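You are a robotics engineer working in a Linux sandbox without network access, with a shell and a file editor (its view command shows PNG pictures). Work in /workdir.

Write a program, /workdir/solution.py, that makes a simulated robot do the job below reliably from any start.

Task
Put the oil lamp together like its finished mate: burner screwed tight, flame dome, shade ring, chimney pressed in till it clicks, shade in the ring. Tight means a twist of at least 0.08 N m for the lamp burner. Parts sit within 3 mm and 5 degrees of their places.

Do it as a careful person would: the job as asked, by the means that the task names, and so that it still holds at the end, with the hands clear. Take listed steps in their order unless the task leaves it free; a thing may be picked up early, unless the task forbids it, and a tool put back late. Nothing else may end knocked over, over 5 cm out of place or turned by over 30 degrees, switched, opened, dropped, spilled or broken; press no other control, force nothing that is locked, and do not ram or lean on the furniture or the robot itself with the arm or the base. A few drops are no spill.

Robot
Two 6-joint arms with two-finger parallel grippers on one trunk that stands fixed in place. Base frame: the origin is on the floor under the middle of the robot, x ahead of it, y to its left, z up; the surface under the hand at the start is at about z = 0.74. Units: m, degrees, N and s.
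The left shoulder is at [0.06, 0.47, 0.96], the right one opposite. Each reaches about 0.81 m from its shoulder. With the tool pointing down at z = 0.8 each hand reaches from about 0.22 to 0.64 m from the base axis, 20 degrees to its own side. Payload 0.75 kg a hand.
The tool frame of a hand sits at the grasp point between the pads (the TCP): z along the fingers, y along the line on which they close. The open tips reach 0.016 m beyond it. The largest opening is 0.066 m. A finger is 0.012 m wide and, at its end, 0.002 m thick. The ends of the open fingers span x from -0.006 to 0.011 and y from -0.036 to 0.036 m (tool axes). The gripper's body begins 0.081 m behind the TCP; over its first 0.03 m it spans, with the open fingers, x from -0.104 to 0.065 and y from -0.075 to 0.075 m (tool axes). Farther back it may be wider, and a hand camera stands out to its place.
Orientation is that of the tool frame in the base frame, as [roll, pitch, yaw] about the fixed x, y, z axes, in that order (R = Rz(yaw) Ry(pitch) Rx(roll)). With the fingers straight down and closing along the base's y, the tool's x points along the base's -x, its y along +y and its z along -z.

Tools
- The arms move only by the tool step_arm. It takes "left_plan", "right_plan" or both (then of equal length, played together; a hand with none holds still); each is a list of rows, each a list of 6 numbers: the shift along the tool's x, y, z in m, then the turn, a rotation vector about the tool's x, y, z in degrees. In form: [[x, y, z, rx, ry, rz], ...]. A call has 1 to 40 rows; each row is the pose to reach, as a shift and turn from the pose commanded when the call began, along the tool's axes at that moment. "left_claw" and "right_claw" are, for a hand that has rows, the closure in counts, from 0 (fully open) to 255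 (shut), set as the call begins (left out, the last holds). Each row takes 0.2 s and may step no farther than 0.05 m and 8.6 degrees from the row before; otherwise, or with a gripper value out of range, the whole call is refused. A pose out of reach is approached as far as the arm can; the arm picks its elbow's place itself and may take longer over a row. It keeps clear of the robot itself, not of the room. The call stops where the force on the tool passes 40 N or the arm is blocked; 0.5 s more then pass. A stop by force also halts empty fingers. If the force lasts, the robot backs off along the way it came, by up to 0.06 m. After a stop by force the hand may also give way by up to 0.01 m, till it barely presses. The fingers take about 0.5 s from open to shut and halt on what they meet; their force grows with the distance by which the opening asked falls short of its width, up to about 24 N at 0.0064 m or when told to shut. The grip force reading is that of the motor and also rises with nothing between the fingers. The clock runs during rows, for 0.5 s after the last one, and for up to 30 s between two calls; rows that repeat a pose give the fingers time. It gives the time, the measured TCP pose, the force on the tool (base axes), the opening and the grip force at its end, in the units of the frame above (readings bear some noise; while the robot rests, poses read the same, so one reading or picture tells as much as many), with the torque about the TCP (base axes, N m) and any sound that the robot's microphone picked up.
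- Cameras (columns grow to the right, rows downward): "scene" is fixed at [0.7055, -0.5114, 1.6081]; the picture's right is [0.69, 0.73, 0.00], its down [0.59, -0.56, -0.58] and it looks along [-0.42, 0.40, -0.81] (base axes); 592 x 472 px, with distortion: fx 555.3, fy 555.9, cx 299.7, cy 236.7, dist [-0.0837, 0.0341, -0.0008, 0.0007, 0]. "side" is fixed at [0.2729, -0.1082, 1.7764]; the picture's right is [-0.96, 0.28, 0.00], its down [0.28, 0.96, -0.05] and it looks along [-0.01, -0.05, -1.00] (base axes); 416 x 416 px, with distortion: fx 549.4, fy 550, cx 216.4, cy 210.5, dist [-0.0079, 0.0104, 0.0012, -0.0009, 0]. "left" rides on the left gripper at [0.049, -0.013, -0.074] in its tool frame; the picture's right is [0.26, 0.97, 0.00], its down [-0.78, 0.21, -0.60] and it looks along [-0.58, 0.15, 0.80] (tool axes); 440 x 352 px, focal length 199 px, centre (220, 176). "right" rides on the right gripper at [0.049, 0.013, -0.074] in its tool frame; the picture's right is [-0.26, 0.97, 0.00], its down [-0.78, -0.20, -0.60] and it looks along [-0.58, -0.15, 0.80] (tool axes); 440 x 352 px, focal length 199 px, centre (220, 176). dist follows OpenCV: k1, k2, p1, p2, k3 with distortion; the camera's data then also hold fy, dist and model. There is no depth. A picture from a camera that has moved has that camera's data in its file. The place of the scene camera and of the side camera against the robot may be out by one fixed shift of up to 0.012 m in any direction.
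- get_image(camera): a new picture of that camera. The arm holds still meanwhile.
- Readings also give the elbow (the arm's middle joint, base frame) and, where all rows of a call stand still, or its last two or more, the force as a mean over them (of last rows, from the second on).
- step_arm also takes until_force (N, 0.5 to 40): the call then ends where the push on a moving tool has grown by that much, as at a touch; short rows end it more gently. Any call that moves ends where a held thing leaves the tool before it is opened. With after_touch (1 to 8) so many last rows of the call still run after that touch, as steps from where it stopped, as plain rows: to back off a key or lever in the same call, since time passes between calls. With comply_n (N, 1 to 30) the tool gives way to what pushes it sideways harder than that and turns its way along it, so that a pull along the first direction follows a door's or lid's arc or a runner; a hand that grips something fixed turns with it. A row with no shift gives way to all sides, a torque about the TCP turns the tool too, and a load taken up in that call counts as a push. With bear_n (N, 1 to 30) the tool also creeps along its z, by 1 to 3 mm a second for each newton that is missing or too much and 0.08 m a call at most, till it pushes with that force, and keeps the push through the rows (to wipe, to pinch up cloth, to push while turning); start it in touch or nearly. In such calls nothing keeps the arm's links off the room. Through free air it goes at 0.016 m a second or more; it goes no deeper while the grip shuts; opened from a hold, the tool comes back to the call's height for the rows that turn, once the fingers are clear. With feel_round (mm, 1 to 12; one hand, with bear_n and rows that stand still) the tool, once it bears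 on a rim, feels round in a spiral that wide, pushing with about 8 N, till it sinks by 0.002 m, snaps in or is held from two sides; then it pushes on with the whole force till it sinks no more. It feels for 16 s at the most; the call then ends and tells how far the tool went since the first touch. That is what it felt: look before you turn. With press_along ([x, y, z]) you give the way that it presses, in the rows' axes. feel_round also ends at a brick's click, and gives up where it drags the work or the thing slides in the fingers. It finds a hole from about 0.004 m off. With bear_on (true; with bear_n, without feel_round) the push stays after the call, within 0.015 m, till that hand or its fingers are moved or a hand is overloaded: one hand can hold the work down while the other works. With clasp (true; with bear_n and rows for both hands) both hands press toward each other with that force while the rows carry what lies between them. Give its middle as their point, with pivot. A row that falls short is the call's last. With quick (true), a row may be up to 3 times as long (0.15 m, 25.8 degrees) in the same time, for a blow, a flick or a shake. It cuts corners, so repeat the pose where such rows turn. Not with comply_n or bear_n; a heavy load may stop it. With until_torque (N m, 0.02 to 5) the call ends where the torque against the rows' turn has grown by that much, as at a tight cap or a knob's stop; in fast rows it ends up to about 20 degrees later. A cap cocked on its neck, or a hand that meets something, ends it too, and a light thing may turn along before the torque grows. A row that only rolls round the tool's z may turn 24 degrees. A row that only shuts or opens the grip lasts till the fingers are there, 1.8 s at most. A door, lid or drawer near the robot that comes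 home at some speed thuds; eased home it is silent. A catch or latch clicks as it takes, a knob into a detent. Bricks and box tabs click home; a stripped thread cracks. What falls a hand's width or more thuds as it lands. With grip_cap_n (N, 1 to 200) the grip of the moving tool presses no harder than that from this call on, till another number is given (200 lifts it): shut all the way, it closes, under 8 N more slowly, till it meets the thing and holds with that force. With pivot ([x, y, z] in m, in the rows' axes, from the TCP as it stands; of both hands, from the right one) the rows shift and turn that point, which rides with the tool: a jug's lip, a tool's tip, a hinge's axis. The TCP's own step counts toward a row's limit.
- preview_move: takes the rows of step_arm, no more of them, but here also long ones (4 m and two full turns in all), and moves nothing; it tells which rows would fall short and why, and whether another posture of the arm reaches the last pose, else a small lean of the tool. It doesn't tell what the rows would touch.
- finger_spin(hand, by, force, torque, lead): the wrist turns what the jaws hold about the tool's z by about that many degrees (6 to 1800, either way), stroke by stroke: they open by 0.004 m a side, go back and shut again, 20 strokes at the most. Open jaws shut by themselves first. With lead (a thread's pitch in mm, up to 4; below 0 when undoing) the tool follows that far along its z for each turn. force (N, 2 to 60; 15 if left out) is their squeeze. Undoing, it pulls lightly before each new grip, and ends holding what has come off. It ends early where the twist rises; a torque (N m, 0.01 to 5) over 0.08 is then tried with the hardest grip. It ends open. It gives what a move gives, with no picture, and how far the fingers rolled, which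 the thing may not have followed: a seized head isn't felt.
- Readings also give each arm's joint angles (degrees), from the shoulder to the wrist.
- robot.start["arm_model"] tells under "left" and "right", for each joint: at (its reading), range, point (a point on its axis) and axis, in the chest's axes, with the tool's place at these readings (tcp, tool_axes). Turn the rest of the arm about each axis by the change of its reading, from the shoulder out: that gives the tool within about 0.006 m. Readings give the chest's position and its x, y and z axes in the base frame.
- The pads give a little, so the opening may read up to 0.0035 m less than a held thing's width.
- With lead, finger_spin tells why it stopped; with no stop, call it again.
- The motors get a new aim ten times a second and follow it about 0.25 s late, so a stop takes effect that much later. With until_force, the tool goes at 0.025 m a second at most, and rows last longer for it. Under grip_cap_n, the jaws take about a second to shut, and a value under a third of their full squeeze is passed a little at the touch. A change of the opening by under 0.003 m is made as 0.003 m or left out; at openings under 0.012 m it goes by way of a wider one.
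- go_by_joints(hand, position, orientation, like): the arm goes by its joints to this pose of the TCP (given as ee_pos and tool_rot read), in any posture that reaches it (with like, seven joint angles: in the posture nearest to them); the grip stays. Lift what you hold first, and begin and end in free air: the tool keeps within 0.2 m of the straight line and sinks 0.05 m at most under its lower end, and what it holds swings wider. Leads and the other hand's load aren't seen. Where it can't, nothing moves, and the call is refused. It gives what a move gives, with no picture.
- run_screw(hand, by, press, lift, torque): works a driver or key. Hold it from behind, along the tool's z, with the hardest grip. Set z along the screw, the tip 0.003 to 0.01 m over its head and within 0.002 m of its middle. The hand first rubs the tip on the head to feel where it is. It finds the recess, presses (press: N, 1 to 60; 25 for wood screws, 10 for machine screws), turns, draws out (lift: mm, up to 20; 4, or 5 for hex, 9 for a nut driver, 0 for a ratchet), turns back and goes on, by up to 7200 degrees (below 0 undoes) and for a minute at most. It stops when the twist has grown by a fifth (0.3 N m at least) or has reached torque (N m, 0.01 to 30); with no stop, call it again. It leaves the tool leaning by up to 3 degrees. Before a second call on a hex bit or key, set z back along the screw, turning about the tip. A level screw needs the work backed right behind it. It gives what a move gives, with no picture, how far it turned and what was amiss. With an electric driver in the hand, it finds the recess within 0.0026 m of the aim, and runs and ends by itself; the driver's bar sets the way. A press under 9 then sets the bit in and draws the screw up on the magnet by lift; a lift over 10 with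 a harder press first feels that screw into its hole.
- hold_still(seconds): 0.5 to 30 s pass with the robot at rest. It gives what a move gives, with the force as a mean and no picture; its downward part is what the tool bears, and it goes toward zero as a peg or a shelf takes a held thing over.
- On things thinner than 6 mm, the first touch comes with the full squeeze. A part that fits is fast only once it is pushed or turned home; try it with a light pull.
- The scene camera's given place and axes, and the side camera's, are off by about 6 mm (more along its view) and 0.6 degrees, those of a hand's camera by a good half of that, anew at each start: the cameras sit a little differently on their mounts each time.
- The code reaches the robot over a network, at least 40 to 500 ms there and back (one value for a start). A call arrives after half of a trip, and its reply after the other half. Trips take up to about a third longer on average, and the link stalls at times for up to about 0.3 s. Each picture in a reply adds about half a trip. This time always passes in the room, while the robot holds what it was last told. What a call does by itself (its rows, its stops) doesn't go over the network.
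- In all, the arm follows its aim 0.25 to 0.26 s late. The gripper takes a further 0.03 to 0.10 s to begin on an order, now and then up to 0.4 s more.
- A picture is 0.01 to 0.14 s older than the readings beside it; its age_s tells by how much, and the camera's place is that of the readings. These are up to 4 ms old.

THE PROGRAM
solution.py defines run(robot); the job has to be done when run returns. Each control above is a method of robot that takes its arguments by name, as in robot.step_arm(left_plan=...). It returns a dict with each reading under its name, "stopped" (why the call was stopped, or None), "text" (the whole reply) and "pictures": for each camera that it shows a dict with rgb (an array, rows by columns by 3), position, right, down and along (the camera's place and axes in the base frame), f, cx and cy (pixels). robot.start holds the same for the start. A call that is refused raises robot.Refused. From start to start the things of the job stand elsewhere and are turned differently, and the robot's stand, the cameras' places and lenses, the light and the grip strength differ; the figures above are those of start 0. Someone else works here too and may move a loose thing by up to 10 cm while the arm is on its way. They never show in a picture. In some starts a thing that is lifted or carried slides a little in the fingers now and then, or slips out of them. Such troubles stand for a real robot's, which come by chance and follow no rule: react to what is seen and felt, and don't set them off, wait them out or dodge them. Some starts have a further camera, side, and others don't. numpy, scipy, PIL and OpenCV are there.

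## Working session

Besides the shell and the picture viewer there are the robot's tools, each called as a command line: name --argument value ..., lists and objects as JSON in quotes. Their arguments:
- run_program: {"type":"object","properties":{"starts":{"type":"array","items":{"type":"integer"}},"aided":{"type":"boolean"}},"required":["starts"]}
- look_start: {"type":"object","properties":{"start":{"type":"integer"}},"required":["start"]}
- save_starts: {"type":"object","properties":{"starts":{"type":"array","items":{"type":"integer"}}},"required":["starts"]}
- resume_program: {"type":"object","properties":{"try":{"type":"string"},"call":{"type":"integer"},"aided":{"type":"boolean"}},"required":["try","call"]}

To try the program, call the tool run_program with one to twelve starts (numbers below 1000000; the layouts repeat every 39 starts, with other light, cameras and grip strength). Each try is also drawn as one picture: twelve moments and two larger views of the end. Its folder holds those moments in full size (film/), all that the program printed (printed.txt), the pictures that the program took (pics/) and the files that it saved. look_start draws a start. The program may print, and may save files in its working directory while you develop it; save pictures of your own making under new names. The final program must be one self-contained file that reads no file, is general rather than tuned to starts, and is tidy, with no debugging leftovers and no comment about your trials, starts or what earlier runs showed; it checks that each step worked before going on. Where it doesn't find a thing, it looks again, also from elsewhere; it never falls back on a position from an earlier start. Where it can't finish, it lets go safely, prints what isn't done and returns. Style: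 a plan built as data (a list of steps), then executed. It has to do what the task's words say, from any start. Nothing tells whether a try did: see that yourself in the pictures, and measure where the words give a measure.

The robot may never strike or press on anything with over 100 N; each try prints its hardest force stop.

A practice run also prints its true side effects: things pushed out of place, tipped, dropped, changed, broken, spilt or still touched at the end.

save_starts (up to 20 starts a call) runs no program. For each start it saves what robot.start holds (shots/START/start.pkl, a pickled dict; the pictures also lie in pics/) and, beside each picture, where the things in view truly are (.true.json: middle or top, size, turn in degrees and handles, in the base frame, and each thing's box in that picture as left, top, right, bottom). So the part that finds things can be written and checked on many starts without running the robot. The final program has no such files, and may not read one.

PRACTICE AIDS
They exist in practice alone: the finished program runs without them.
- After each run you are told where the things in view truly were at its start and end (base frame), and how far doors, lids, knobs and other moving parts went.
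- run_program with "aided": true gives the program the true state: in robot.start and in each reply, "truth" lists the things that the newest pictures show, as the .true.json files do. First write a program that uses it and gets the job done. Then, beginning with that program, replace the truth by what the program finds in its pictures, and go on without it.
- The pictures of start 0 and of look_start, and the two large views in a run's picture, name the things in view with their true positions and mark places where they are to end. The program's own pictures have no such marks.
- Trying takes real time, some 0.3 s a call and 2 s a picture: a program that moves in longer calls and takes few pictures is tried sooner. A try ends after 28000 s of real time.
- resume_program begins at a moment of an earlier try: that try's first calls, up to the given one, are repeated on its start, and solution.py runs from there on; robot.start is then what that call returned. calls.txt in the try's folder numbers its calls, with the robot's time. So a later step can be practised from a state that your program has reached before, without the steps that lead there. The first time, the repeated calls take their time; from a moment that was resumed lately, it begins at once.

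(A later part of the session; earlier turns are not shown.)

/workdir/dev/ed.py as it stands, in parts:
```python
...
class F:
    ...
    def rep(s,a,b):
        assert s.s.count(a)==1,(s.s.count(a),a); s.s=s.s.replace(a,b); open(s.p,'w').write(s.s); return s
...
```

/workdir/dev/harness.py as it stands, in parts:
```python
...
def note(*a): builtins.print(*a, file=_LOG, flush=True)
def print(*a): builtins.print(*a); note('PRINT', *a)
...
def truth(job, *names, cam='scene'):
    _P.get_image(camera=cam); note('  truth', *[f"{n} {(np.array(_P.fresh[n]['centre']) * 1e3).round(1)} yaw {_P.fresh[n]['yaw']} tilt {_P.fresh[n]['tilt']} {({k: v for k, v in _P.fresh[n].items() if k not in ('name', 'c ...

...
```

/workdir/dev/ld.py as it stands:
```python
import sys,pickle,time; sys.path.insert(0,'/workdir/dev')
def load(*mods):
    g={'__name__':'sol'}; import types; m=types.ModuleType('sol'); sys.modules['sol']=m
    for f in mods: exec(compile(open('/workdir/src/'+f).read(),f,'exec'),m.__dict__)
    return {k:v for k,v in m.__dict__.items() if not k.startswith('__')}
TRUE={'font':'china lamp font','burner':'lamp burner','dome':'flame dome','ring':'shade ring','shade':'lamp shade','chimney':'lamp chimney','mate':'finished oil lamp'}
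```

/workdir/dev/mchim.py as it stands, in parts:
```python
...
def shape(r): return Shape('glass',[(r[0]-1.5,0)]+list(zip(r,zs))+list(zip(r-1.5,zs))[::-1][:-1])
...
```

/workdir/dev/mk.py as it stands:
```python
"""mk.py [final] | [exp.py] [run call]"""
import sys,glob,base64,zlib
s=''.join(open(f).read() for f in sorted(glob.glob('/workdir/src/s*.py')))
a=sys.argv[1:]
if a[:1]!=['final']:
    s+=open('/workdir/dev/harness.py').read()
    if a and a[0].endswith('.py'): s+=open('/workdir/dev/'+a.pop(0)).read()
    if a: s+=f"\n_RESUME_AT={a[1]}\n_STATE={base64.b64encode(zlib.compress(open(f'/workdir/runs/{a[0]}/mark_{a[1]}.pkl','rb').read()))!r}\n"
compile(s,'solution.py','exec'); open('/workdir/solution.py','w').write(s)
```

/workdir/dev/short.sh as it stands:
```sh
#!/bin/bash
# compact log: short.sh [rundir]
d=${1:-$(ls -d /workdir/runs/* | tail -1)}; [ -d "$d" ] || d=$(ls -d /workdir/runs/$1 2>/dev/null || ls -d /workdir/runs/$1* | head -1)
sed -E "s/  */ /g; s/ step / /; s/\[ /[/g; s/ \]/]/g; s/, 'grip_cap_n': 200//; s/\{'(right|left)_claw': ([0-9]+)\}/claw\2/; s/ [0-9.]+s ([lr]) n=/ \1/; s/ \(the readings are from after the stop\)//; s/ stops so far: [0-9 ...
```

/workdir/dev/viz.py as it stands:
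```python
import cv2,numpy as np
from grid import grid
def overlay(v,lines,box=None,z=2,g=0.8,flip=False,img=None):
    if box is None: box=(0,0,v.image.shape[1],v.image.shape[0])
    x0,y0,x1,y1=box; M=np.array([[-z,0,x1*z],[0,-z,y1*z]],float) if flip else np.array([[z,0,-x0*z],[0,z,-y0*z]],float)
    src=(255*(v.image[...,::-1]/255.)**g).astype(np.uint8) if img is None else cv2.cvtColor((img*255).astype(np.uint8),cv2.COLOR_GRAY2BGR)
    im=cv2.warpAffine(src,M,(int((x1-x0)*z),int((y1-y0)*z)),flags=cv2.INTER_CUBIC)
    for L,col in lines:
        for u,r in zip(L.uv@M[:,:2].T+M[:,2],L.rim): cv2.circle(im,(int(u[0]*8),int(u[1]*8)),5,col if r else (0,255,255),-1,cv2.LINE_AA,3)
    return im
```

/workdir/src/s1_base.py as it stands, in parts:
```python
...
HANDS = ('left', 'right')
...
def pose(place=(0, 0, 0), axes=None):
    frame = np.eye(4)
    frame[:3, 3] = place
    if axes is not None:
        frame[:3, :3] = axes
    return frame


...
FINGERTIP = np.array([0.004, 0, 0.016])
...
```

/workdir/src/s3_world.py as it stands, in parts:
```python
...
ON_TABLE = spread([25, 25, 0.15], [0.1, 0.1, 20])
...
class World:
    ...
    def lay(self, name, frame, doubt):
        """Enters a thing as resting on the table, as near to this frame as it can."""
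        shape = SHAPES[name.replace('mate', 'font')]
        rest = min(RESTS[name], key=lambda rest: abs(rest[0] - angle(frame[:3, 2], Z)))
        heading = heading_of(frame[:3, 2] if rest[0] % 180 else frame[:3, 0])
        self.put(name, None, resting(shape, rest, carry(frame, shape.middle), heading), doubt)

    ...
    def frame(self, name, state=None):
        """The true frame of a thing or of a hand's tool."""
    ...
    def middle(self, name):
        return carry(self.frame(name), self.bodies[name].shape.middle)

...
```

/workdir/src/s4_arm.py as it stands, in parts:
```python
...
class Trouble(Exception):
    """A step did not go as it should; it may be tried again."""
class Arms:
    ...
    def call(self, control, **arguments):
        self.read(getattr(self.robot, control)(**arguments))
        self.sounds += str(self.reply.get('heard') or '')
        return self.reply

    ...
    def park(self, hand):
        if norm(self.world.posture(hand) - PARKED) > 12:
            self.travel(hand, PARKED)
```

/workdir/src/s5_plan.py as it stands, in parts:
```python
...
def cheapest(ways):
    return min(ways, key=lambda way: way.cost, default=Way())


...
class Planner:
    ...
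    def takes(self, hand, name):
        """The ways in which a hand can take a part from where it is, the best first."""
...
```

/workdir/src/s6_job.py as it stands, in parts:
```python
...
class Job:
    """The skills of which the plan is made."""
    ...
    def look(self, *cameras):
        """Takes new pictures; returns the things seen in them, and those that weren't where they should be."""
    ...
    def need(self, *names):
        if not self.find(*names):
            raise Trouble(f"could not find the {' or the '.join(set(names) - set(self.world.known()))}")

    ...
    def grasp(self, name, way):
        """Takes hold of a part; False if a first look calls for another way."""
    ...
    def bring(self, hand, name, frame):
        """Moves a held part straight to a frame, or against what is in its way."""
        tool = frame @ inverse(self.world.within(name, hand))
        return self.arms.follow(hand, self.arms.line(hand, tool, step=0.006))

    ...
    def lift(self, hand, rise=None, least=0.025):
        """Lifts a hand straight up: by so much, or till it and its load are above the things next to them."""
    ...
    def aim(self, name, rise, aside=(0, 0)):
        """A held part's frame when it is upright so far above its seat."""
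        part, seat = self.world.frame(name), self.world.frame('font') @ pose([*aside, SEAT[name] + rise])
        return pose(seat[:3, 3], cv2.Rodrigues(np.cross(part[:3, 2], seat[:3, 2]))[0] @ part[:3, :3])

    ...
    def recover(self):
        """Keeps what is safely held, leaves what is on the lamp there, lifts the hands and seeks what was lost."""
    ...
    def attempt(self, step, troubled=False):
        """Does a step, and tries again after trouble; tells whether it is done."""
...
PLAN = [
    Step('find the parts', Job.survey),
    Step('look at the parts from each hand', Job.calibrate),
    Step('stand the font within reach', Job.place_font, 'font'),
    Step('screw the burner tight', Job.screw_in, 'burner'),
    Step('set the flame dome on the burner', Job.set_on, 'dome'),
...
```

View /workdir/runs/033_start82/film.png

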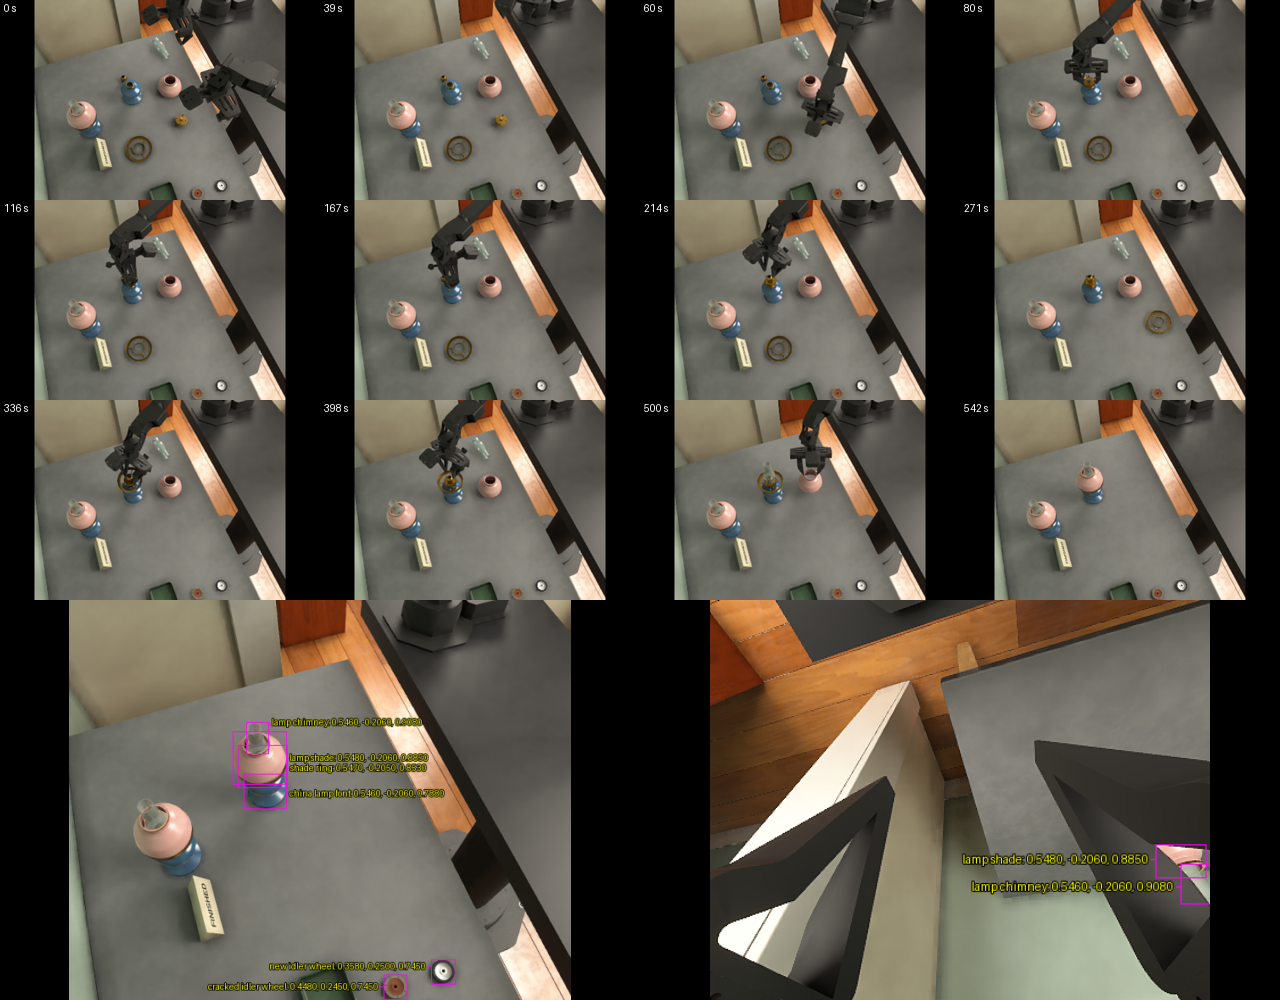

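```bash
cd /workdir/dev && python3 rl.py 033_start82 145 147 156 178 189 194 s440 c3 2>&1 | tail -5; cat rl.py | head -50
```

```text
"""rl.py run call[:name[:half_mm]] ...   replays looks offline and draws them"""
from ld import *
globals().update(load('s1_base.py','s2_vision.py','s3_world.py'))
from viz import *
import glob
np.set_printoptions(linewidth=200,suppress=True,precision=2)
def rundir(r): return glob.glob(f'/workdir/runs/{r}*')[0]
_C={}
def looks(run):
    if run not in _C: _C[run]=pickle.load(open(rundir(run)+'/looks.pkl','rb'))
    return _C[run]
def get(run,n):
    n_,cam,pic,d,truth=[l for l in looks(run)[0] if l[0]==n][0]; w=World()
    for k,(p,b) in d['bodies'].items(): w.put(k,p,b,np.eye(6))
    import copy; w.__dict__.update({k:copy.deepcopy(v) for k,v in d.items() if k!='bodies'})
    ns=[c[0] for c in looks(run)[1] if c[1]=='get_image']; fs=sorted(glob.glob(rundir(run)+'/pics/*.png'),key=lambda s:int(s.split('/')[-1].split('_')[0])); f=fs[len(fs)-len(ns)+ns.index(n)]; assert cam in f.split('/')[-1]
    pic=dict(pic,rgb=cv2.imread(f)[...,::-1]); return w,w.view(cam,pic),truth
def draw(run,n,name=None,half=None,size=440,observe=True,lines=True,cls=None):
    w,v,truth=get(run,n)
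    if observe: res=w.observe(v)
    else: res={}
    L=[(v.outline(b.shape,w.frame(k),w.screens(k),2),(0,0,255) if res.get(k) else (255,0,255)) for k,b in w.bodies.items() if v.depth(w.middle(k))>0.03 and lines]
    flip=v.camera in HANDS; img=None if cls is None else v.colours[cls]*(0.5+0.5*v.free)+0.2*(1-v.free)
    if name is None: im=overlay(v,L,None,size/v.image.shape[1],flip=flip,img=img)
    else:
        m=w.middle(name); u=v.project(m); r=(half/1000 if half else w.bodies[name].shape.size*1.5)*v.scale(m); im=overlay(v,L,np.r_[u-r,u+r],size/2/r,flip=flip,img=img)
    cv2.putText(im,f'{run} #{n}',(3,14),0,0.45,(255,255,0),1); return im
if __name__=='__main__':
    run=sys.argv[1]; ims=[]; size=440; cols=3
    for a in sys.argv[2:]:
        if a[0]=='s': size=int(a[1:]); continue
        if a[0]=='c': cols=int(a[1:]); continue
        if a[0]=='r': run=a[1:]; continue
        raw=a.endswith('-'); pre=a.endswith('<'); cls=a.split('=')[1] if '=' in a else None; a=a.split('=')[0].rstrip('-<').split(':')
        ims.append(draw(run,int(a[0]),a[1] if len(a)>1 else None,float(a[2]) if len(a)>2 else None,size,not pre,not raw,cls))
    grid(ims,min(cols,len(ims)),'/workdir/out/g.png')
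```

View /workdir/out/g.png

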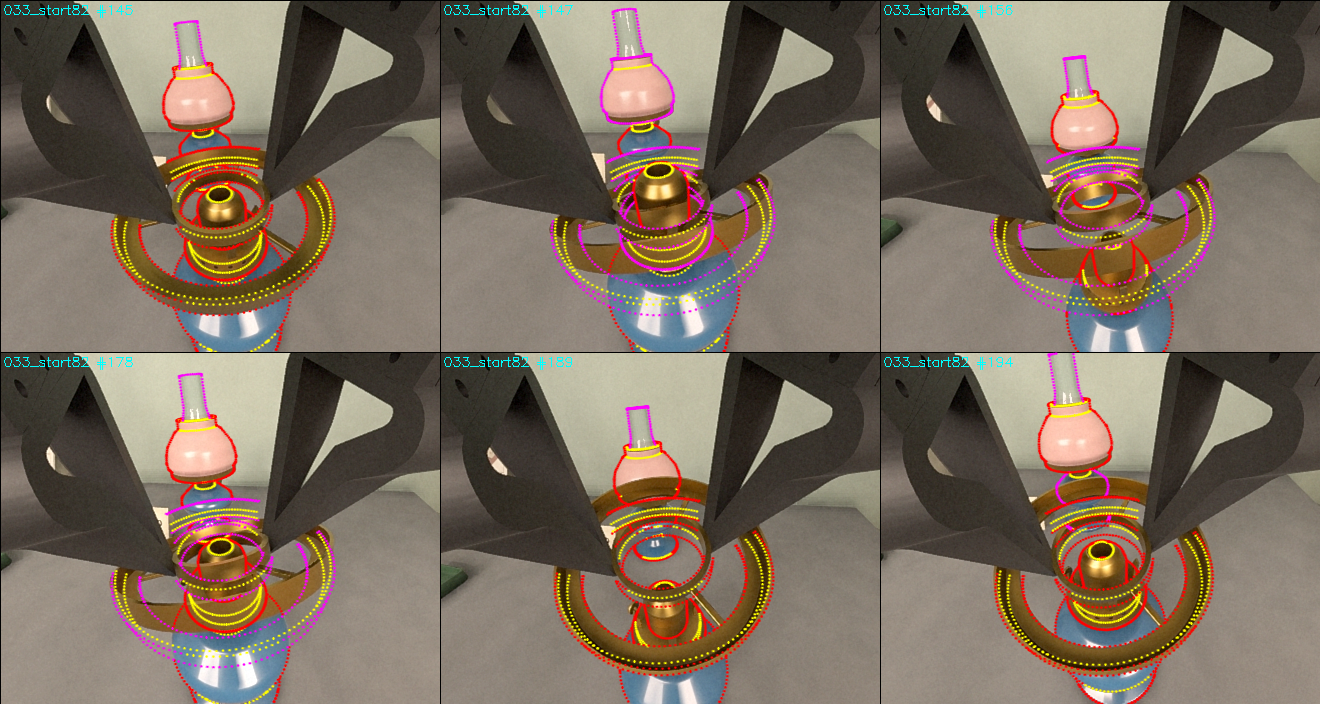

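```bash
cd /workdir/dev && cat ed.py && python3 - <<'E'
from ed import F
f=F('3')
f.rep("""        if hand and shape.height > 2 * shape.radius + 0.02:
            pads = self.frame(hand) @ pose(FINGERTIP - Z * 0.008)
""","""        if hand and name in SWIVELS:
            pads = self.frame(hand) @ pose(FINGERTIP - Z * SWIVELS[name])
""")
f.rep("MATE_PARTS = {","""# How far behind the fingertips the pads pinch the parts that may swivel between them.
SWIVELS = {'dome': 0.003, 'ring': 0.003, 'chimney': 0.008}
MATE_PARTS = {""")
E
grep -n SWIVELS ../src/s3_world.py; python3 rl.py 033_start82 145 147 156 178 189 194 s440 c3
```

```text
"""small editing helper"""
class F:
    def __init__(s,n):
        import glob; s.p=n if '/' in n else glob.glob(f'/workdir/src/s{n}*')[0]; s.s=open(s.p).read()
    def rep(s,a,b):
        assert s.s.count(a)==1,(s.s.count(a),a); s.s=s.s.replace(a,b); open(s.p,'w').write(s.s); return s
    def cut(s,a,b,new):
        assert s.s.count(a)==1,(s.s.count(a),a); i=s.s.index(a); j=s.s.index(b,i+1); s.s=s.s[:i]+new+s.s[j:]; open(s.p,'w').write(s.s); return s
12:SWIVELS = {'dome': 0.003, 'ring': 0.003, 'chimney': 0.008}
334:        if hand and name in SWIVELS:
335:            pads = self.frame(hand) @ pose(FINGERTIP - Z * SWIVELS[name])
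```

View /workdir/out/g.png

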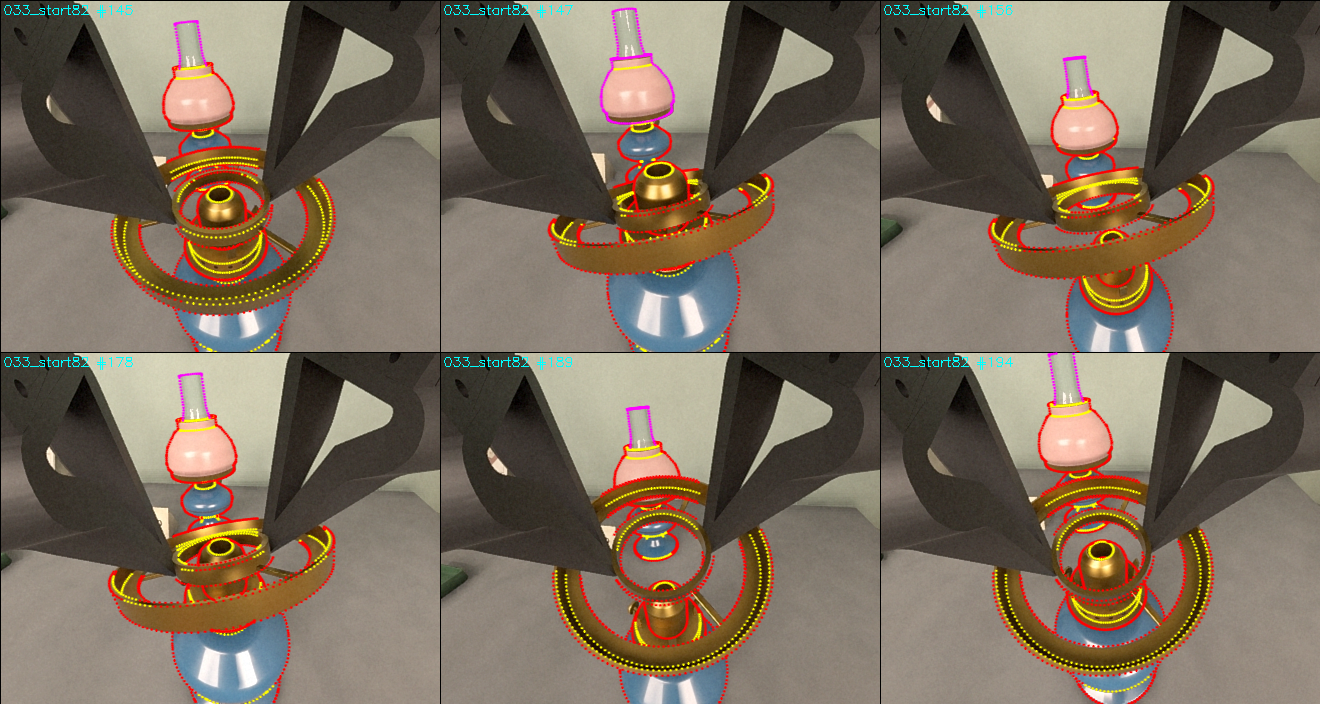

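```bash
cd /workdir && python3 dev/mk.py 033_start82 145
```

```text
(no output)
```

resume_program --try "033_start82" --call 145 --aided true

```text
start 82: the program ran to its end; ended at 469 s after 110 calls; force stops 0; side effects: none; picture: runs/034_start82/film.png
truly, at the start (base frame, m): china lamp font middle [0.552, -0.203, 0.788], turned -50.0 degrees; flame dome middle [0.563, -0.294, 0.753], turned -92.0 degrees; shade ring middle [0.592, 0.023, 0.744], turned 130.0 degrees; lamp shade middle [0.39, -0.187, 0.774], turned 157.0 degrees; lamp burner middle [0.408, -0.026, 0.76], turned 5.0 degrees; lamp chimney middle [0.355, -0.391, 0.76], turned 176.0 degrees; new idler wheel middle [0.358, 0.25, 0.745], turned -90.0 degrees; cracked idler wheel middle [0.448, 0.245, 0.745], turned -90.0 degrees; green scrap tray middle [0.563, 0.225, 0.751], turned -90.0 degrees; finished oil lamp middle [0.748, -0.12, 0.851], turned -120.0 degrees; tent card middle [0.728, 0.0, 0.765], turned -90.0 degrees
truly, at the end (base frame, m): china lamp font middle [0.546, -0.208, 0.788], turned -46.0 degrees; flame dome middle [0.546, -0.208, 0.868], turned -124.0 degrees; shade ring middle [0.546, -0.208, 0.853], turned 29.0 degrees; lamp shade middle [0.547, -0.207, 0.885], turned 113.0 degrees; lamp burner middle [0.547, -0.204, 0.849], turned 72.0 degrees; lamp chimney middle [0.546, -0.208, 0.908], turned -171.0 degrees; portable record player middle [0.478, 0.44, 0.796], turned -90.0 degrees; new idler wheel middle [0.358, 0.25, 0.745], turned -90.0 degrees; turntable platter middle [0.418, 0.668, 0.76], turned -90.0 degrees; cracked idler wheel middle [0.448, 0.245, 0.745], turned -90.0 degrees
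Trouble when I came to set the shade in the ring: the shade does not sit right.
The lamp is put together.
```

```bash
cd /workdir && dev/short.sh 034_start82 | cut -c1-230 | awk '/STEP press/{f=1} /STEP set the shade in/{f=0} !f' | head -150
```

```text
STEP set the shade ring on the burner
#146 r2 [541.6 -208.4 914.9] g46.3
#147 look right ri:0.87/0.7/0 fo:0.96/0.3/0 bu:0.87/0.4/3 ms:0.81/0.8/3 ma:0.85/0.5/0 do:0.95/0.5/0 | err fo[-6.1 0.4 0.] do[-5.3 0.3 -0.3]t0.1/0 ri[-5.6 0.1 0.2]t0.4/0 bu[-5.3 0.2 0.9]t0.3/0
>> align right ring 0.025
#148 r7 [543.2 -207. 895.5] g46.3
#149 r4 [542.3 -206.9 894.9] g46.3
 settle [0.33 -0.09 1.55] [-0.19 0.31 -0.25] q [28. 29. 82. 1. 50. -1.]
#150 look right ri:0.85/0.7/0 fo:0.98/0.4/0 bu:0.93/0.7/1 ms:0.79/0.8/1 ma:0.77/0.5/0 do:0.88/0.7/1 | err fo[-6.2 0.3 0.] do[-5.4 0.2 -0.3]t0.1/0 ri[-5.7 0.4 -0.5]t0.4/0 bu[-5.4 0.1 0.9]t0.3/0
MARK offered ring 150
>> sink right ring 0
#151 r10 [542.4 -206.5 867.4] g46.3
 misfit [1.28 -0.32 -0.25] 0.3
>> leave right ring font
#152 r5 [542.3 -206.5 867.5] g46.3
 press 0 moved [0. -0.01 0.06 -0. 0. -0.05] lag [-0.05 0.57 -0.02 -0.01 -0.16 -0.04]
#153 r3 claw15 [542.4 -207.6 866.7] g62.4
#154 r9 [540.1 -207.4 908.7] g62.4
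#155 look right ri:0.80/0.9/0 fo:0.96/0.3/1 bu:0.75/0.3/0 ms:0.86/0.8/1 ma:0.87/0.9/1 do:0.87/1.0/2 | err fo[-6. -0. 0.] do[-6.2 -0.2 -0.3]t0.1/0 ri[-5.3 -0.3 -0.6]t0.2/0 bu[-5.2 -0.2 0.9]t0.3/0
 seat ring [0. 0. 0.]
MARK ring 155
STEP set the shade in the ring
>> pick shade ('right',0.3,20,[35.0,13.0,111.0,19.0,41.0,-50.0])
#212 r3 claw0 [539.9 -208.6 996.5] g65.5
#213 r28 [389.9 -185.5 885.8] g65.5
#214 look right sh:0.95/0.8/0 fo:0.92/0.8/0 ri:0.56/0.2/2 bu:0.92/0.2/0 | err fo[-6.4 -1.1 0.] ri[-6.6 -0.8 -0.6]t0.2/0 sh[-5.9 -0.8 0.5] bu[-5.6 -0.4 1.]t0.3/0
#215 r8 [390.2 -186.4 836.7] g65.5
 settle [1.62 0.16 2.34] [0.04 -0.47 -0.06] q [35. 18. 114. 22. 33. -55.]
#216 look right sh:0.93/0.9/0 fo:0.94/0.6/0 | err fo[-6.5 -1.2 0.1] sh[-5.9 -0.8 0.5]
#217 r6 [389.9 -185.8 820.] g65.5
#218 r3 [389.8 -186. 819.3] g65.5
 settle [1.01 0.84 0.71] [-0.17 -0.32 -0.01] q [35. 21. 115. 24. 31. -57.]
#219 look right sh:0.80/0.9/0 fo:0.96/0.5/1 | err fo[-6.7 -1.3 0.1] sh[-6. -0.8 0.5]
#220 r5 [387. -188. 818.9] g65.5
#221 r5 [388. -186.4 819.9] g65.5
#222 r3 [388.5 -186.3 819.2] g65.5
 settle [0.03 0.77 0.98] [0.08 -0.31 0.3] q [35. 21. 115. 24. 31. -58.]
#223 look right sh:0.82/0.9/0 fo:0.93/0.5/1 | err fo[-6.8 -1.4 0.1] sh[-6. -0.8 0.5]
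#224 r3 claw255 [388.3 -185.9 819.2] g49.0
#225 look right sh:0.80/0.7/0 fo:0.93/0.5/1 | err fo[-6.9 -1.4 0.1] sh[-5.8 -0.4 -0.5]t0.1/0
#226 r9 [387.2 -185.5 857.3] g49.0
#227 look right sh:0.74/0.7/1 fo:0.91/0.8/0 | err fo[-6.8 -1.4 0.1] sh[-6.1 -1.3 0.5]t0.3/0
#228 r31 [542.8 -207.6 1075.] g49.0
#229 look right sh:0.71/0.7/1 | err sh[-7.1 0. 1.]t0.5/1
>> align right shade 0.124
#230 r7 [543. -207.9 1054.5] g49.0
 settle [0.07 -0.55 1.08] [0.09 0.01 -0.04] q [28. 24. 60. 0. 76. -1.]
#231 look right sh:0.69/0.7/0 | err sh[-6.6 0. 0.2]t0.2/0
#232 look scene sh:0.87/0.8/1 ms:0.86/0.8/1 ma:0.93/0.7/0 fo:0.93/0.8/0 ri:0.89/0.7/1 ch:0.83/0.4/0 | err fo[-6.7 -1.1 0.1] ri[-6.9 -0.7 -0.6]t0.2/0 sh[-6.7 0.9 -0.3]t0.2/0 ch[-6.7 -1.1 0.1]t0.0/0
#233 look side sh:0.96/0.2/2 ms:0.92/0.8/1 ma:0.95/0.4/0 ri:0.99/0.2/1 | err ri[-6.7 -0.5 -0.6]t0.2/0 sh[-6.1 0.3 -0.5]t0.2/0
>> align right shade 0.016
#234 r13 [541.2 -205.5 942.4] g49.0
#235 r7 [543.8 -207. 944.3] g49.0
 settle [0.54 -0.43 -1.7] [-0.18 0.15 0.22] q [28. 26. 77. 0. 56. -1.]
#236 look right sh:0.74/0.6/4 ms:0.88/0.5/0 ch!:0.38/0.5/-1 | err sh[-5.9 -0.5 -1.1]t0.8/1
#237 look scene ms:0.87/0.8/1 ma:0.92/0.7/0 sh:0.86/0.7/2 fo:0.95/0.7/0 ri:0.78/0.3/1 | err fo[-6.5 -1. 0.1] ri[-6.6 -0.6 -0.6]t0.2/0 sh[-6. -0.2 -1.2]t0.8/1
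#238 look side ms:0.92/0.8/1 ma:0.95/0.4/0 | err
MARK offered shade 238
>> sink right shade 0
#239 r7 [544.6 -206.2 930.1] g49.0
 misfit [2.34 -1.46 -0.25] 0.7
>> leave right shade font
#240 r5 [544.3 -206.4 930.2] g49.0
 press 0 moved [-0.03 -0.04 0.1 0.2 -0.01 -0.29] lag [-0.01 0.46 0.07 0.06 -0.13 -0.18]
#241 r3 claw0 [543.6 -206.8 928.9] g66.0
#242 r10 [541.6 -208.1 991.] g66.0
#243 look right sh:0.81/0.6/2 ms:0.93/0.8/1 ma:0.89/0.2/0 ch:0.57/0.6/5 | err sh[-6.8 -1.8 -1.2]t4.0/0 ch[-6. 3.4 0.1]t0.0/0
>> inspect shade
#244 r3 claw0 [541.4 -208. 991.9] g66.0
#245 r21 [441.9 -235.3 928.7] g66.0
#246 look right sh:0.81/0.7/1 fo:0.94/0.8/7 ri:0.87/0.2/2 ms:0.84/0.4/7 ch:0.91/0.6/5 | err fo[-5.7 1.1 0.1] ri[-5.8 1.5 -0.6]t0.2/0 sh[-8.2 -0.2 -0.9]t4.9/0 ch[-5.6 1.4 0.4]t0.1/0
 inspected burner[0.36 0.45 0.3] dome[0.27 -0.1 0.12] ring[0.34 -0.39 0.22] chimney[0.17 0.2 0.12] shade[1.32 0.09 4.91]
PRINT Trouble when I came to set the shade in the ring: the shade does not sit right.
>> recover
#247 r3 claw0 [441.5 -235.3 928.] g66.0
#248 r9 [439.4 -236.5 977.1] g66.0
#249 look right sh:0.91/0.7/4 fo:0.96/0.8/1 ri:0.72/0.2/1 ms:0.94/0.6/1 ma:0.96/0.1/1 ch!:0.38/0.5/-1 | err fo[-5.9 0.7 0.1] ri[-5.9 1. -0.6]t0.2/0 sh[-8.1 -0.5 -0.7]t3.9/0
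MARK shade 249
STEP clear the hands and check the lamp
>> inspect shade
#250 r3 claw0 [439.8 -236.3 977.9] g66.0
#251 r3 [441.3 -239.1 931.8] g66.0
#252 look right sh:0.88/0.6/0 fo:0.95/0.8/0 ri:0.95/0.2/2 ms:0.92/0.4/0 ch:0.88/0.6/2 | err fo[-5.7 0.5 0.1] ri[-5.7 0.8 -0.6]t0.3/0 sh[-8. -0.5 -0.5]t3.4/0 ch[-5.5 0.8 0.3]t0.2/0
 inspected burner[0.35 0.45 0.3] dome[0.27 -0.09 0.13] ring[0.32 -0.38 0.23] chimney[0.22 0.19 0.22] shade[0.87 0.44 3.42]
#253 r18 [226.2 -470.4 1026.3] g66.0
#254 look scene ms:0.87/0.8/1 ma:0.93/0.7/0 sh:0.99/0.7/5 fo:0.92/0.7/1 ch!:0.00/0.5/-1 | err fo[-5.8 0.3 0.1] sh[-7.6 -0.5 -0.5]t2.3/0
#255 look side ms:0.93/0.8/1 sh:0.99/1.0/3 ma:0.95/0.4/0 do:0.82/0.3/0 ch!:0.43/0.6/-1 | err do[-5.8 -0.2 -0.4]t0.1/0 sh[-7.3 -0.6 -0.6]t2.0/0
MARK shade 255
PRINT The lamp is put together.
real 228 cpu 16
```

```bash
cd /workdir && cat > dev/e9.py <<'E'

_first = [True]
def _sink(job, hand, name, depth, old=Job.sink):
    if name == 'ring' and _first[0]:
        _first[0] = False
        job.bring(hand, name, job.aim(name, 0.025, (0.0025, -0.001)))
        job.bring(hand, name, job.aim(name, -0.005, (0.0025, -0.001)))
    return old(job, hand, name, depth)
Job.sink = _sink
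PLAN[:] = PLAN[:6]
E
python3 dev/mk.py e9.py 033_start82 145
```

```text
(no output)
```

resume_program --try "033_start82" --call 145 --aided true

```text
start 82: the program ran to its end; ended at 344 s after 32 calls; force stops 0; side effects: none; picture: runs/035_start82/film.png
truly, at the start (base frame, m): china lamp font middle [0.552, -0.203, 0.788], turned -50.0 degrees; flame dome middle [0.563, -0.294, 0.753], turned -92.0 degrees; shade ring middle [0.592, 0.023, 0.744], turned 130.0 degrees; lamp shade middle [0.39, -0.187, 0.774], turned 157.0 degrees; lamp burner middle [0.408, -0.026, 0.76], turned 5.0 degrees; lamp chimney middle [0.355, -0.391, 0.76], turned 176.0 degrees; new idler wheel middle [0.358, 0.25, 0.745], turned -90.0 degrees; cracked idler wheel middle [0.448, 0.245, 0.745], turned -90.0 degrees; green scrap tray middle [0.563, 0.225, 0.751], turned -90.0 degrees; finished oil lamp middle [0.748, -0.12, 0.851], turned -120.0 degrees; tent card middle [0.728, 0.0, 0.765], turned -90.0 degrees
truly, at the end (base frame, m): china lamp font middle [0.546, -0.208, 0.788], turned -46.0 degrees; flame dome middle [0.546, -0.209, 0.868], turned -126.0 degrees; shade ring middle [0.547, -0.208, 0.853], turned 59.0 degrees; lamp shade middle [0.39, -0.187, 0.774], turned 157.0 degrees; lamp burner middle [0.547, -0.204, 0.849], turned 72.0 degrees; lamp chimney middle [0.355, -0.391, 0.76], turned 176.0 degrees; finished oil lamp middle [0.748, -0.12, 0.851], turned -120.0 degrees; tent card middle [0.728, 0.0, 0.765], turned -90.0 degrees; portable record player middle [0.478, 0.44, 0.796], turned -90.0 degrees; new idler wheel middle [0.358, 0.25, 0.745], turned -90.0 degrees; turntable platter middle [0.418, 0.668, 0.76],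 turned -90.0 degrees; cracked idler wheel middle [0.448, 0.245, 0.745], turned -90.0 degrees
Trouble when I came to set the shade ring on the burner: the ring has turned in the fingers.
The lamp is put together.
```

```bash
cd /workdir && dev/short.sh | cut -c1-230 | head -100
```

```text
STEP set the shade ring on the burner
#146 r2 [541.5 -208.3 915.] g46.3
#147 look right ri:0.87/0.7/0 fo:0.97/0.3/0 bu:0.83/0.4/2 ms:0.82/0.8/3 ma:0.80/0.5/0 do:0.95/0.7/1 | err fo[-6.1 0.3 0.] do[-5.3 0.2 -0.3]t0.1/0 ri[-5.7 0.1 0.2]t0.4/0 bu[-5.4 0.1 0.9]t0.3/0
>> align right ring 0.025
#148 r7 [543.2 -207.2 894.9] g46.3
#149 r5 [538.1 -208.1 889.9] g46.3
#150 r7 [541. -207.8 895.2] g46.3
 settle [-0.95 -0.39 1.86] [-0.23 0.01 0.25] q [28. 29. 83. 1. 49. -2.]
#151 look right ri:0.87/0.7/0 fo:0.94/0.4/1 bu:0.89/0.6/1 ms:0.77/0.8/1 ma:0.83/0.5/1 do:0.89/0.8/1 | err fo[-6.1 0.2 0.] do[-5.4 0.1 -0.3]t0.1/0 ri[-6. 0.1 -0.1]t0.2/0 bu[-5.4 0.1 0.8]t0.3/0
MARK offered ring 151
#152 r4 [542.8 -205.6 892.3] g46.3
 misfit [2.15 0.18 24.28] 0.1
#153 r10 [548.2 -203.8 878.] g46.3
 misfit [6.88 -4. 10.04] 1.6
>> sink right ring 0
#154 r7 [546. -205.4 877.3] g46.3
 misfit [4.57 -3.14 9.59] 1.9
#155 look right ri:0.79/0.6/0 fo:0.98/0.3/2 bu:0.85/0.2/0 ms!:0.24/0.9/-1 do:0.84/0.6/2 ma:0.87/0.6/0 | err fo[-6. -0.8 0.] do[-6.3 0. -0.4]t0.2/0 ri[-5.3 -0.4 -0.7]t20.6/21 bu[-5.3 0. 0.9]t0.3/0
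PRINT Trouble when I came to set the shade ring on the burner: the ring has turned in the fingers.
>> recover
#156 r3 claw255 [546. -205.4 877.3] g46.3
#157 r9 [544.1 -205.5 928.6] g46.3
#158 look right ri:0.78/0.7/0 fo:1.00/0.3/0 bu:1.00/0.6/1 ms:0.85/0.8/3 ma:0.78/0.6/1 do:0.94/0.6/1 | err fo[-6. -0.8 0.] do[-6.3 0.1 -0.4]t0.2/0 ri[-5.2 -0.3 -0.7]t20.9/21 bu[-5.2 0.1 0.9]t0.4/0
#159 r16 [541.9 -216.9 916.1] g46.3
#160 look right fo:0.96/0.2/1 ri:0.79/0.7/0 bu:0.91/0.7/3 ma:0.86/0.3/0 do:1.00/0.4/1 | err fo[-6. -0.8 0.] do[-6.3 -0. -0.5]t0.2/0 ri[-6. 0. 0.]t0.3/0 bu[-5.3 0. 0.9]t0.5/0
>> align right ring 0.025
#161 r6 [542.3 -216.4 893.3] g46.3
#162 r3 [542.3 -216.2 892.] g46.3
#163 r5 [537. -215.7 887.6] g46.3
#164 r7 [539.5 -219.4 889.2] g46.3
#165 r5 [541.3 -214.6 889.3] g46.3
 settle [0.53 1.51 -1.34] [-0.42 -0.72 -0.51] q [19. 26. 98. 52. 34. -79.]
#166 look right fo:0.96/0.3/2 ri:0.78/0.7/0 bu:0.82/0.4/3 ms:0.94/0.2/0 ma:0.89/0.4/0 do:0.80/0.5/0 | err fo[-6.2 -0.7 0.] do[-6.5 0. -0.5]t0.2/0 ri[-5.7 -0.4 -0.5]t0.8/1 bu[-5.5 0.1 0.8]t0.4/0
#167 r5 [540.6 -215. 888.5] g46.3
 settle [-0.11 0.87 -1.94] [-0.53 -0.56 0.14] q [19. 26. 98. 52. 34. -79.]
#168 look right fo:0.90/0.3/1 ri:0.79/0.7/0 bu:0.84/0.4/1 ms:0.88/0.2/0 ma:0.74/0.4/1 do:0.88/0.6/1 | err fo[-6.3 -0.8 0.] do[-6.7 -0.1 -0.5]t0.2/0 ri[-5.6 0.3 -0.3]t0.7/1 bu[-5.6 -0. 0.8]t0.4/0
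#169 r7 [541.7 -216.6 892.2] g46.3
 settle [0.65 -0.24 1.38] [-0.07 -0.06 -0.05] q [18. 26. 98. 51. 35. -78.]
#170 look right fo:0.96/0.3/2 ri:0.79/0.7/0 bu:0.87/0.5/3 ms:0.89/0.2/0 ma:0.88/0.3/0 do:0.89/0.5/1 | err fo[-6.5 -0.7 0.] do[-6.8 -0. -0.5]t0.2/0 ri[-6.5 -0.3 -0.7]t0.1/0 bu[-5.8 0.1 0.7]t0.4/0
#171 r5 [541. -216.4 891.4] g46.3
 settle [-0.03 -0.26 0.92] [-0. 0.12 0.18] q [18. 26. 98. 51. 35. -78.]
#172 look right fo:0.94/0.3/2 ri:0.80/0.7/0 bu:0.86/0.5/0 ms:0.94/0.2/0 ma:0.83/0.4/0 do:0.82/0.6/0 | err fo[-6.4 -0.8 0.] do[-6.8 -0. -0.5]t0.2/0 ri[-5.6 -0.1 -0.4]t0.1/0 bu[-5.7 0.1 0.7]t0.4/0
MARK offered ring 172
>> sink right ring 0
#173 r10 [541.9 -215.7 865.4] g46.3
 misfit [0.95 -0.94 0.15] 0.4
>> leave right ring font
#174 r5 [541.9 -215.9 865.2] g46.3
 press 0 moved [-0. 0. 0.02 -0.04 -0.03 0.57] lag [-0.06 0.51 0.03 -0.08 -0.11 0.58]
#175 r3 claw15 [541.6 -215.8 865.1] g62.4
#176 r9 [541.7 -215.3 906.1] g62.4
#177 look right ri:0.80/0.7/0 bu:0.84/0.6/1 ms:0.83/0.4/2 ma:0.87/0.7/0 do:0.82/1.0/1 | err do[-6.5 -0.3 -0.5]t0.2/0 ri[-6.3 -0.7 -0.5]t0.1/0 bu[-5.4 -0.1 0.7]t0.4/0
 seat ring [0. -0. 0.]
MARK ring 177
PRINT The lamp is put together.
real 69 cpu 6
```

```bash
cd /workdir && for d in runs/02[5-9]* runs/03[0-3]*; do dev/short.sh $d | grep -B3 'not between the fingers' | grep -E '^#[0-9]+ [lr][0-9]|PRINT' | tail -n 100 | cut -c1-170 | sed "s|^|$(basename $d) |" ; done | sed 's/PRINT Trouble when I came to//' | head -120
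```

```text
027_start1 #127 l3 claw255 [541.3 53. 759.] g46.5
027_start1 #129 l8 [541.9 51.8 800.2] g0.0 stopped in row 6 (left hand): the held thing left the tool
027_start1  set the shade ring on the burner: the ring is not between the fingers.
029_start1 #23 r3 claw255 [306.3 30.1 759.3] g55.8
029_start1  screw the burner tight: the burner is not between the fingers.
029_start19 #246 r8 [566.9 -336.6 857.6] g49.3
029_start19 #248 r22 [568.4 -290.1 934.1] g0.0 stopped in row 5 (right hand): the held thing left the tool
029_start19  set the shade in the ring: the shade is not between the fingers.
029_start5 #14 r3 claw255 [468.4 -109.9 845.4] g29.3
029_start5 #16 r8 [467.6 -109.7 884.4] g0.0 stopped in row 6 (right hand): the held thing left the tool
029_start5  stand the font within reach: the font is not between the fingers.
029_start5 #29 r3 claw255 [466.8 -118.6 844.6] g28.7
029_start5 #31 r8 [467.6 -119.3 882.5] g0.0 stopped in row 6 (right hand): the held thing left the tool
029_start5  stand the font within reach: the font is not between the fingers.
029_start8 #17 r3 claw255 [421.4 -191. 762.8] g45.5
029_start8 #19 r8 [421.8 -191.4 801.4] g0.0 stopped in row 6 (right hand): the held thing left the tool
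029_start8  screw the burner tight: the burner is not between the fingers.
031_start18 #21 r3 claw255 [268.4 -219.7 764.7] g46.3
031_start18 #23 r8 [269.3 -218.4 803.] g0.0 stopped in row 6 (right hand): the held thing left the tool
031_start18  screw the burner tight: the burner is not between the fingers.
031_start18 #155 r36 [546.3 -402.2 950.3] g0.0 heard: thud stopped in row 7 (right hand): the held thing left the tool
031_start18  press the chimney in till it clicks: the chimney is not between the fingers.
032_start21 #156 l3 claw255 [520.3 197.7 762.6] g46.5
032_start21 #158 l10 [519.2 196.6 800.7] g0.0 stopped in row 9 (left hand): the held thing left the tool
032_start21  set the shade ring on the burner: the ring is not between the fingers.
032_start21 #269 r3 claw255 [356.5 92.9 841.2] g25.6
032_start21 #271 r10 [355.2 91.9 882.8] g0.0 stopped in row 9 (right hand): the held thing left the tool
032_start21  press the chimney in till it clicks: the chimney is not between the fingers.
032_start21 #382 r3 claw255 [311.1 -61.5 817.] g48.7
032_start21 #384 r9 [308.8 -63.4 854.4] g0.0 stopped in row 7 (right hand): the held thing left the tool
032_start21  set the shade in the ring: the shade is not between the fingers.
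032_start23 #158 r3 claw255 [528.3 -320.9 762.2] g26.5
032_start23 #160 r10 [528.6 -322.2 798.8] g0.0 stopped in row 8 (right hand): the held thing left the tool
032_start23  press the chimney in till it clicks: the chimney is not between the fingers.
032_start28 #198 r9 [379.3 -372.2 858.2] g48.6
032_start28 #200 r30 [392.7 -369.3 926.6] g0.0 stopped in row 5 (right hand): the held thing left the tool
032_start28  set the shade in the ring: the shade is not between the fingers.
032_start31 #146 l3 claw255 [449.9 136.8 758.5] g46.4
032_start31 #148 l10 [449.5 136.4 798.9] g0.0 stopped in row 10 (left hand): the held thing left the tool
032_start31  set the shade ring on the burner: the ring is not between the fingers.
032_start32 #233 l9 [373.9 25.7 884.] g25.7
032_start32 #235 l21 [375.7 25.4 944.] g0.0 heard: thud stopped in row 5 (left hand): the held thing left the tool
032_start32  press the chimney in till it clicks: the chimney is not between the fingers.
032_start32 #304 r3 claw255 [481.8 -212.5 819.2] g48.4
032_start32 #306 r10 [482.5 -213.4 856.6] g0.0 stopped in row 10 (right hand): the held thing left the tool
032_start32  set the shade in the ring: the shade is not between the fingers.
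```

```bash
cd /workdir && cat > dev/e10.py <<'E'

def experiment(robot):
    job = Job(robot); w = job.world
    for step in PLAN[:2]: job.attempt(step)
    for name in ('dome', 'burner', 'ring'):
        for h in (0.035, 0.05, 0.07, 0.1):
            try:
                for _ in range(4):
                    job.need(name)
                    way = cheapest(x for hand in HANDS for x in job.planner.takes(hand, name))
                    if way.cost == np.inf: raise Trouble('no way')
                    if job.grasp(name, way): break
                job.lift(way.hand, h)
                job.arms.call('step_arm', **{f'{way.hand}_plan': [[0] * 6] * 5, f'{way.hand}_claw': 0})
                w.lay(name, w.frame(name), ON_TABLE); w.lost.add(name)
                before = w.middle(name)
                job.arms.park(way.hand); job.look(*job.arms.cameras)
                t = _P.truth[name]; builtins.print(name, h, 'tilt', t['tilt'], 'moved', ((np.array(t['centre']) - before) * 1e3).round(0), end='; ')
                note('DROP', name, h, t)
                if t['tilt'] > 20: break
            except Trouble as e:
                builtins.print(name, e); job.recover(); break
E
python3 dev/mk.py e10.py
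```

```text
(no output)
```

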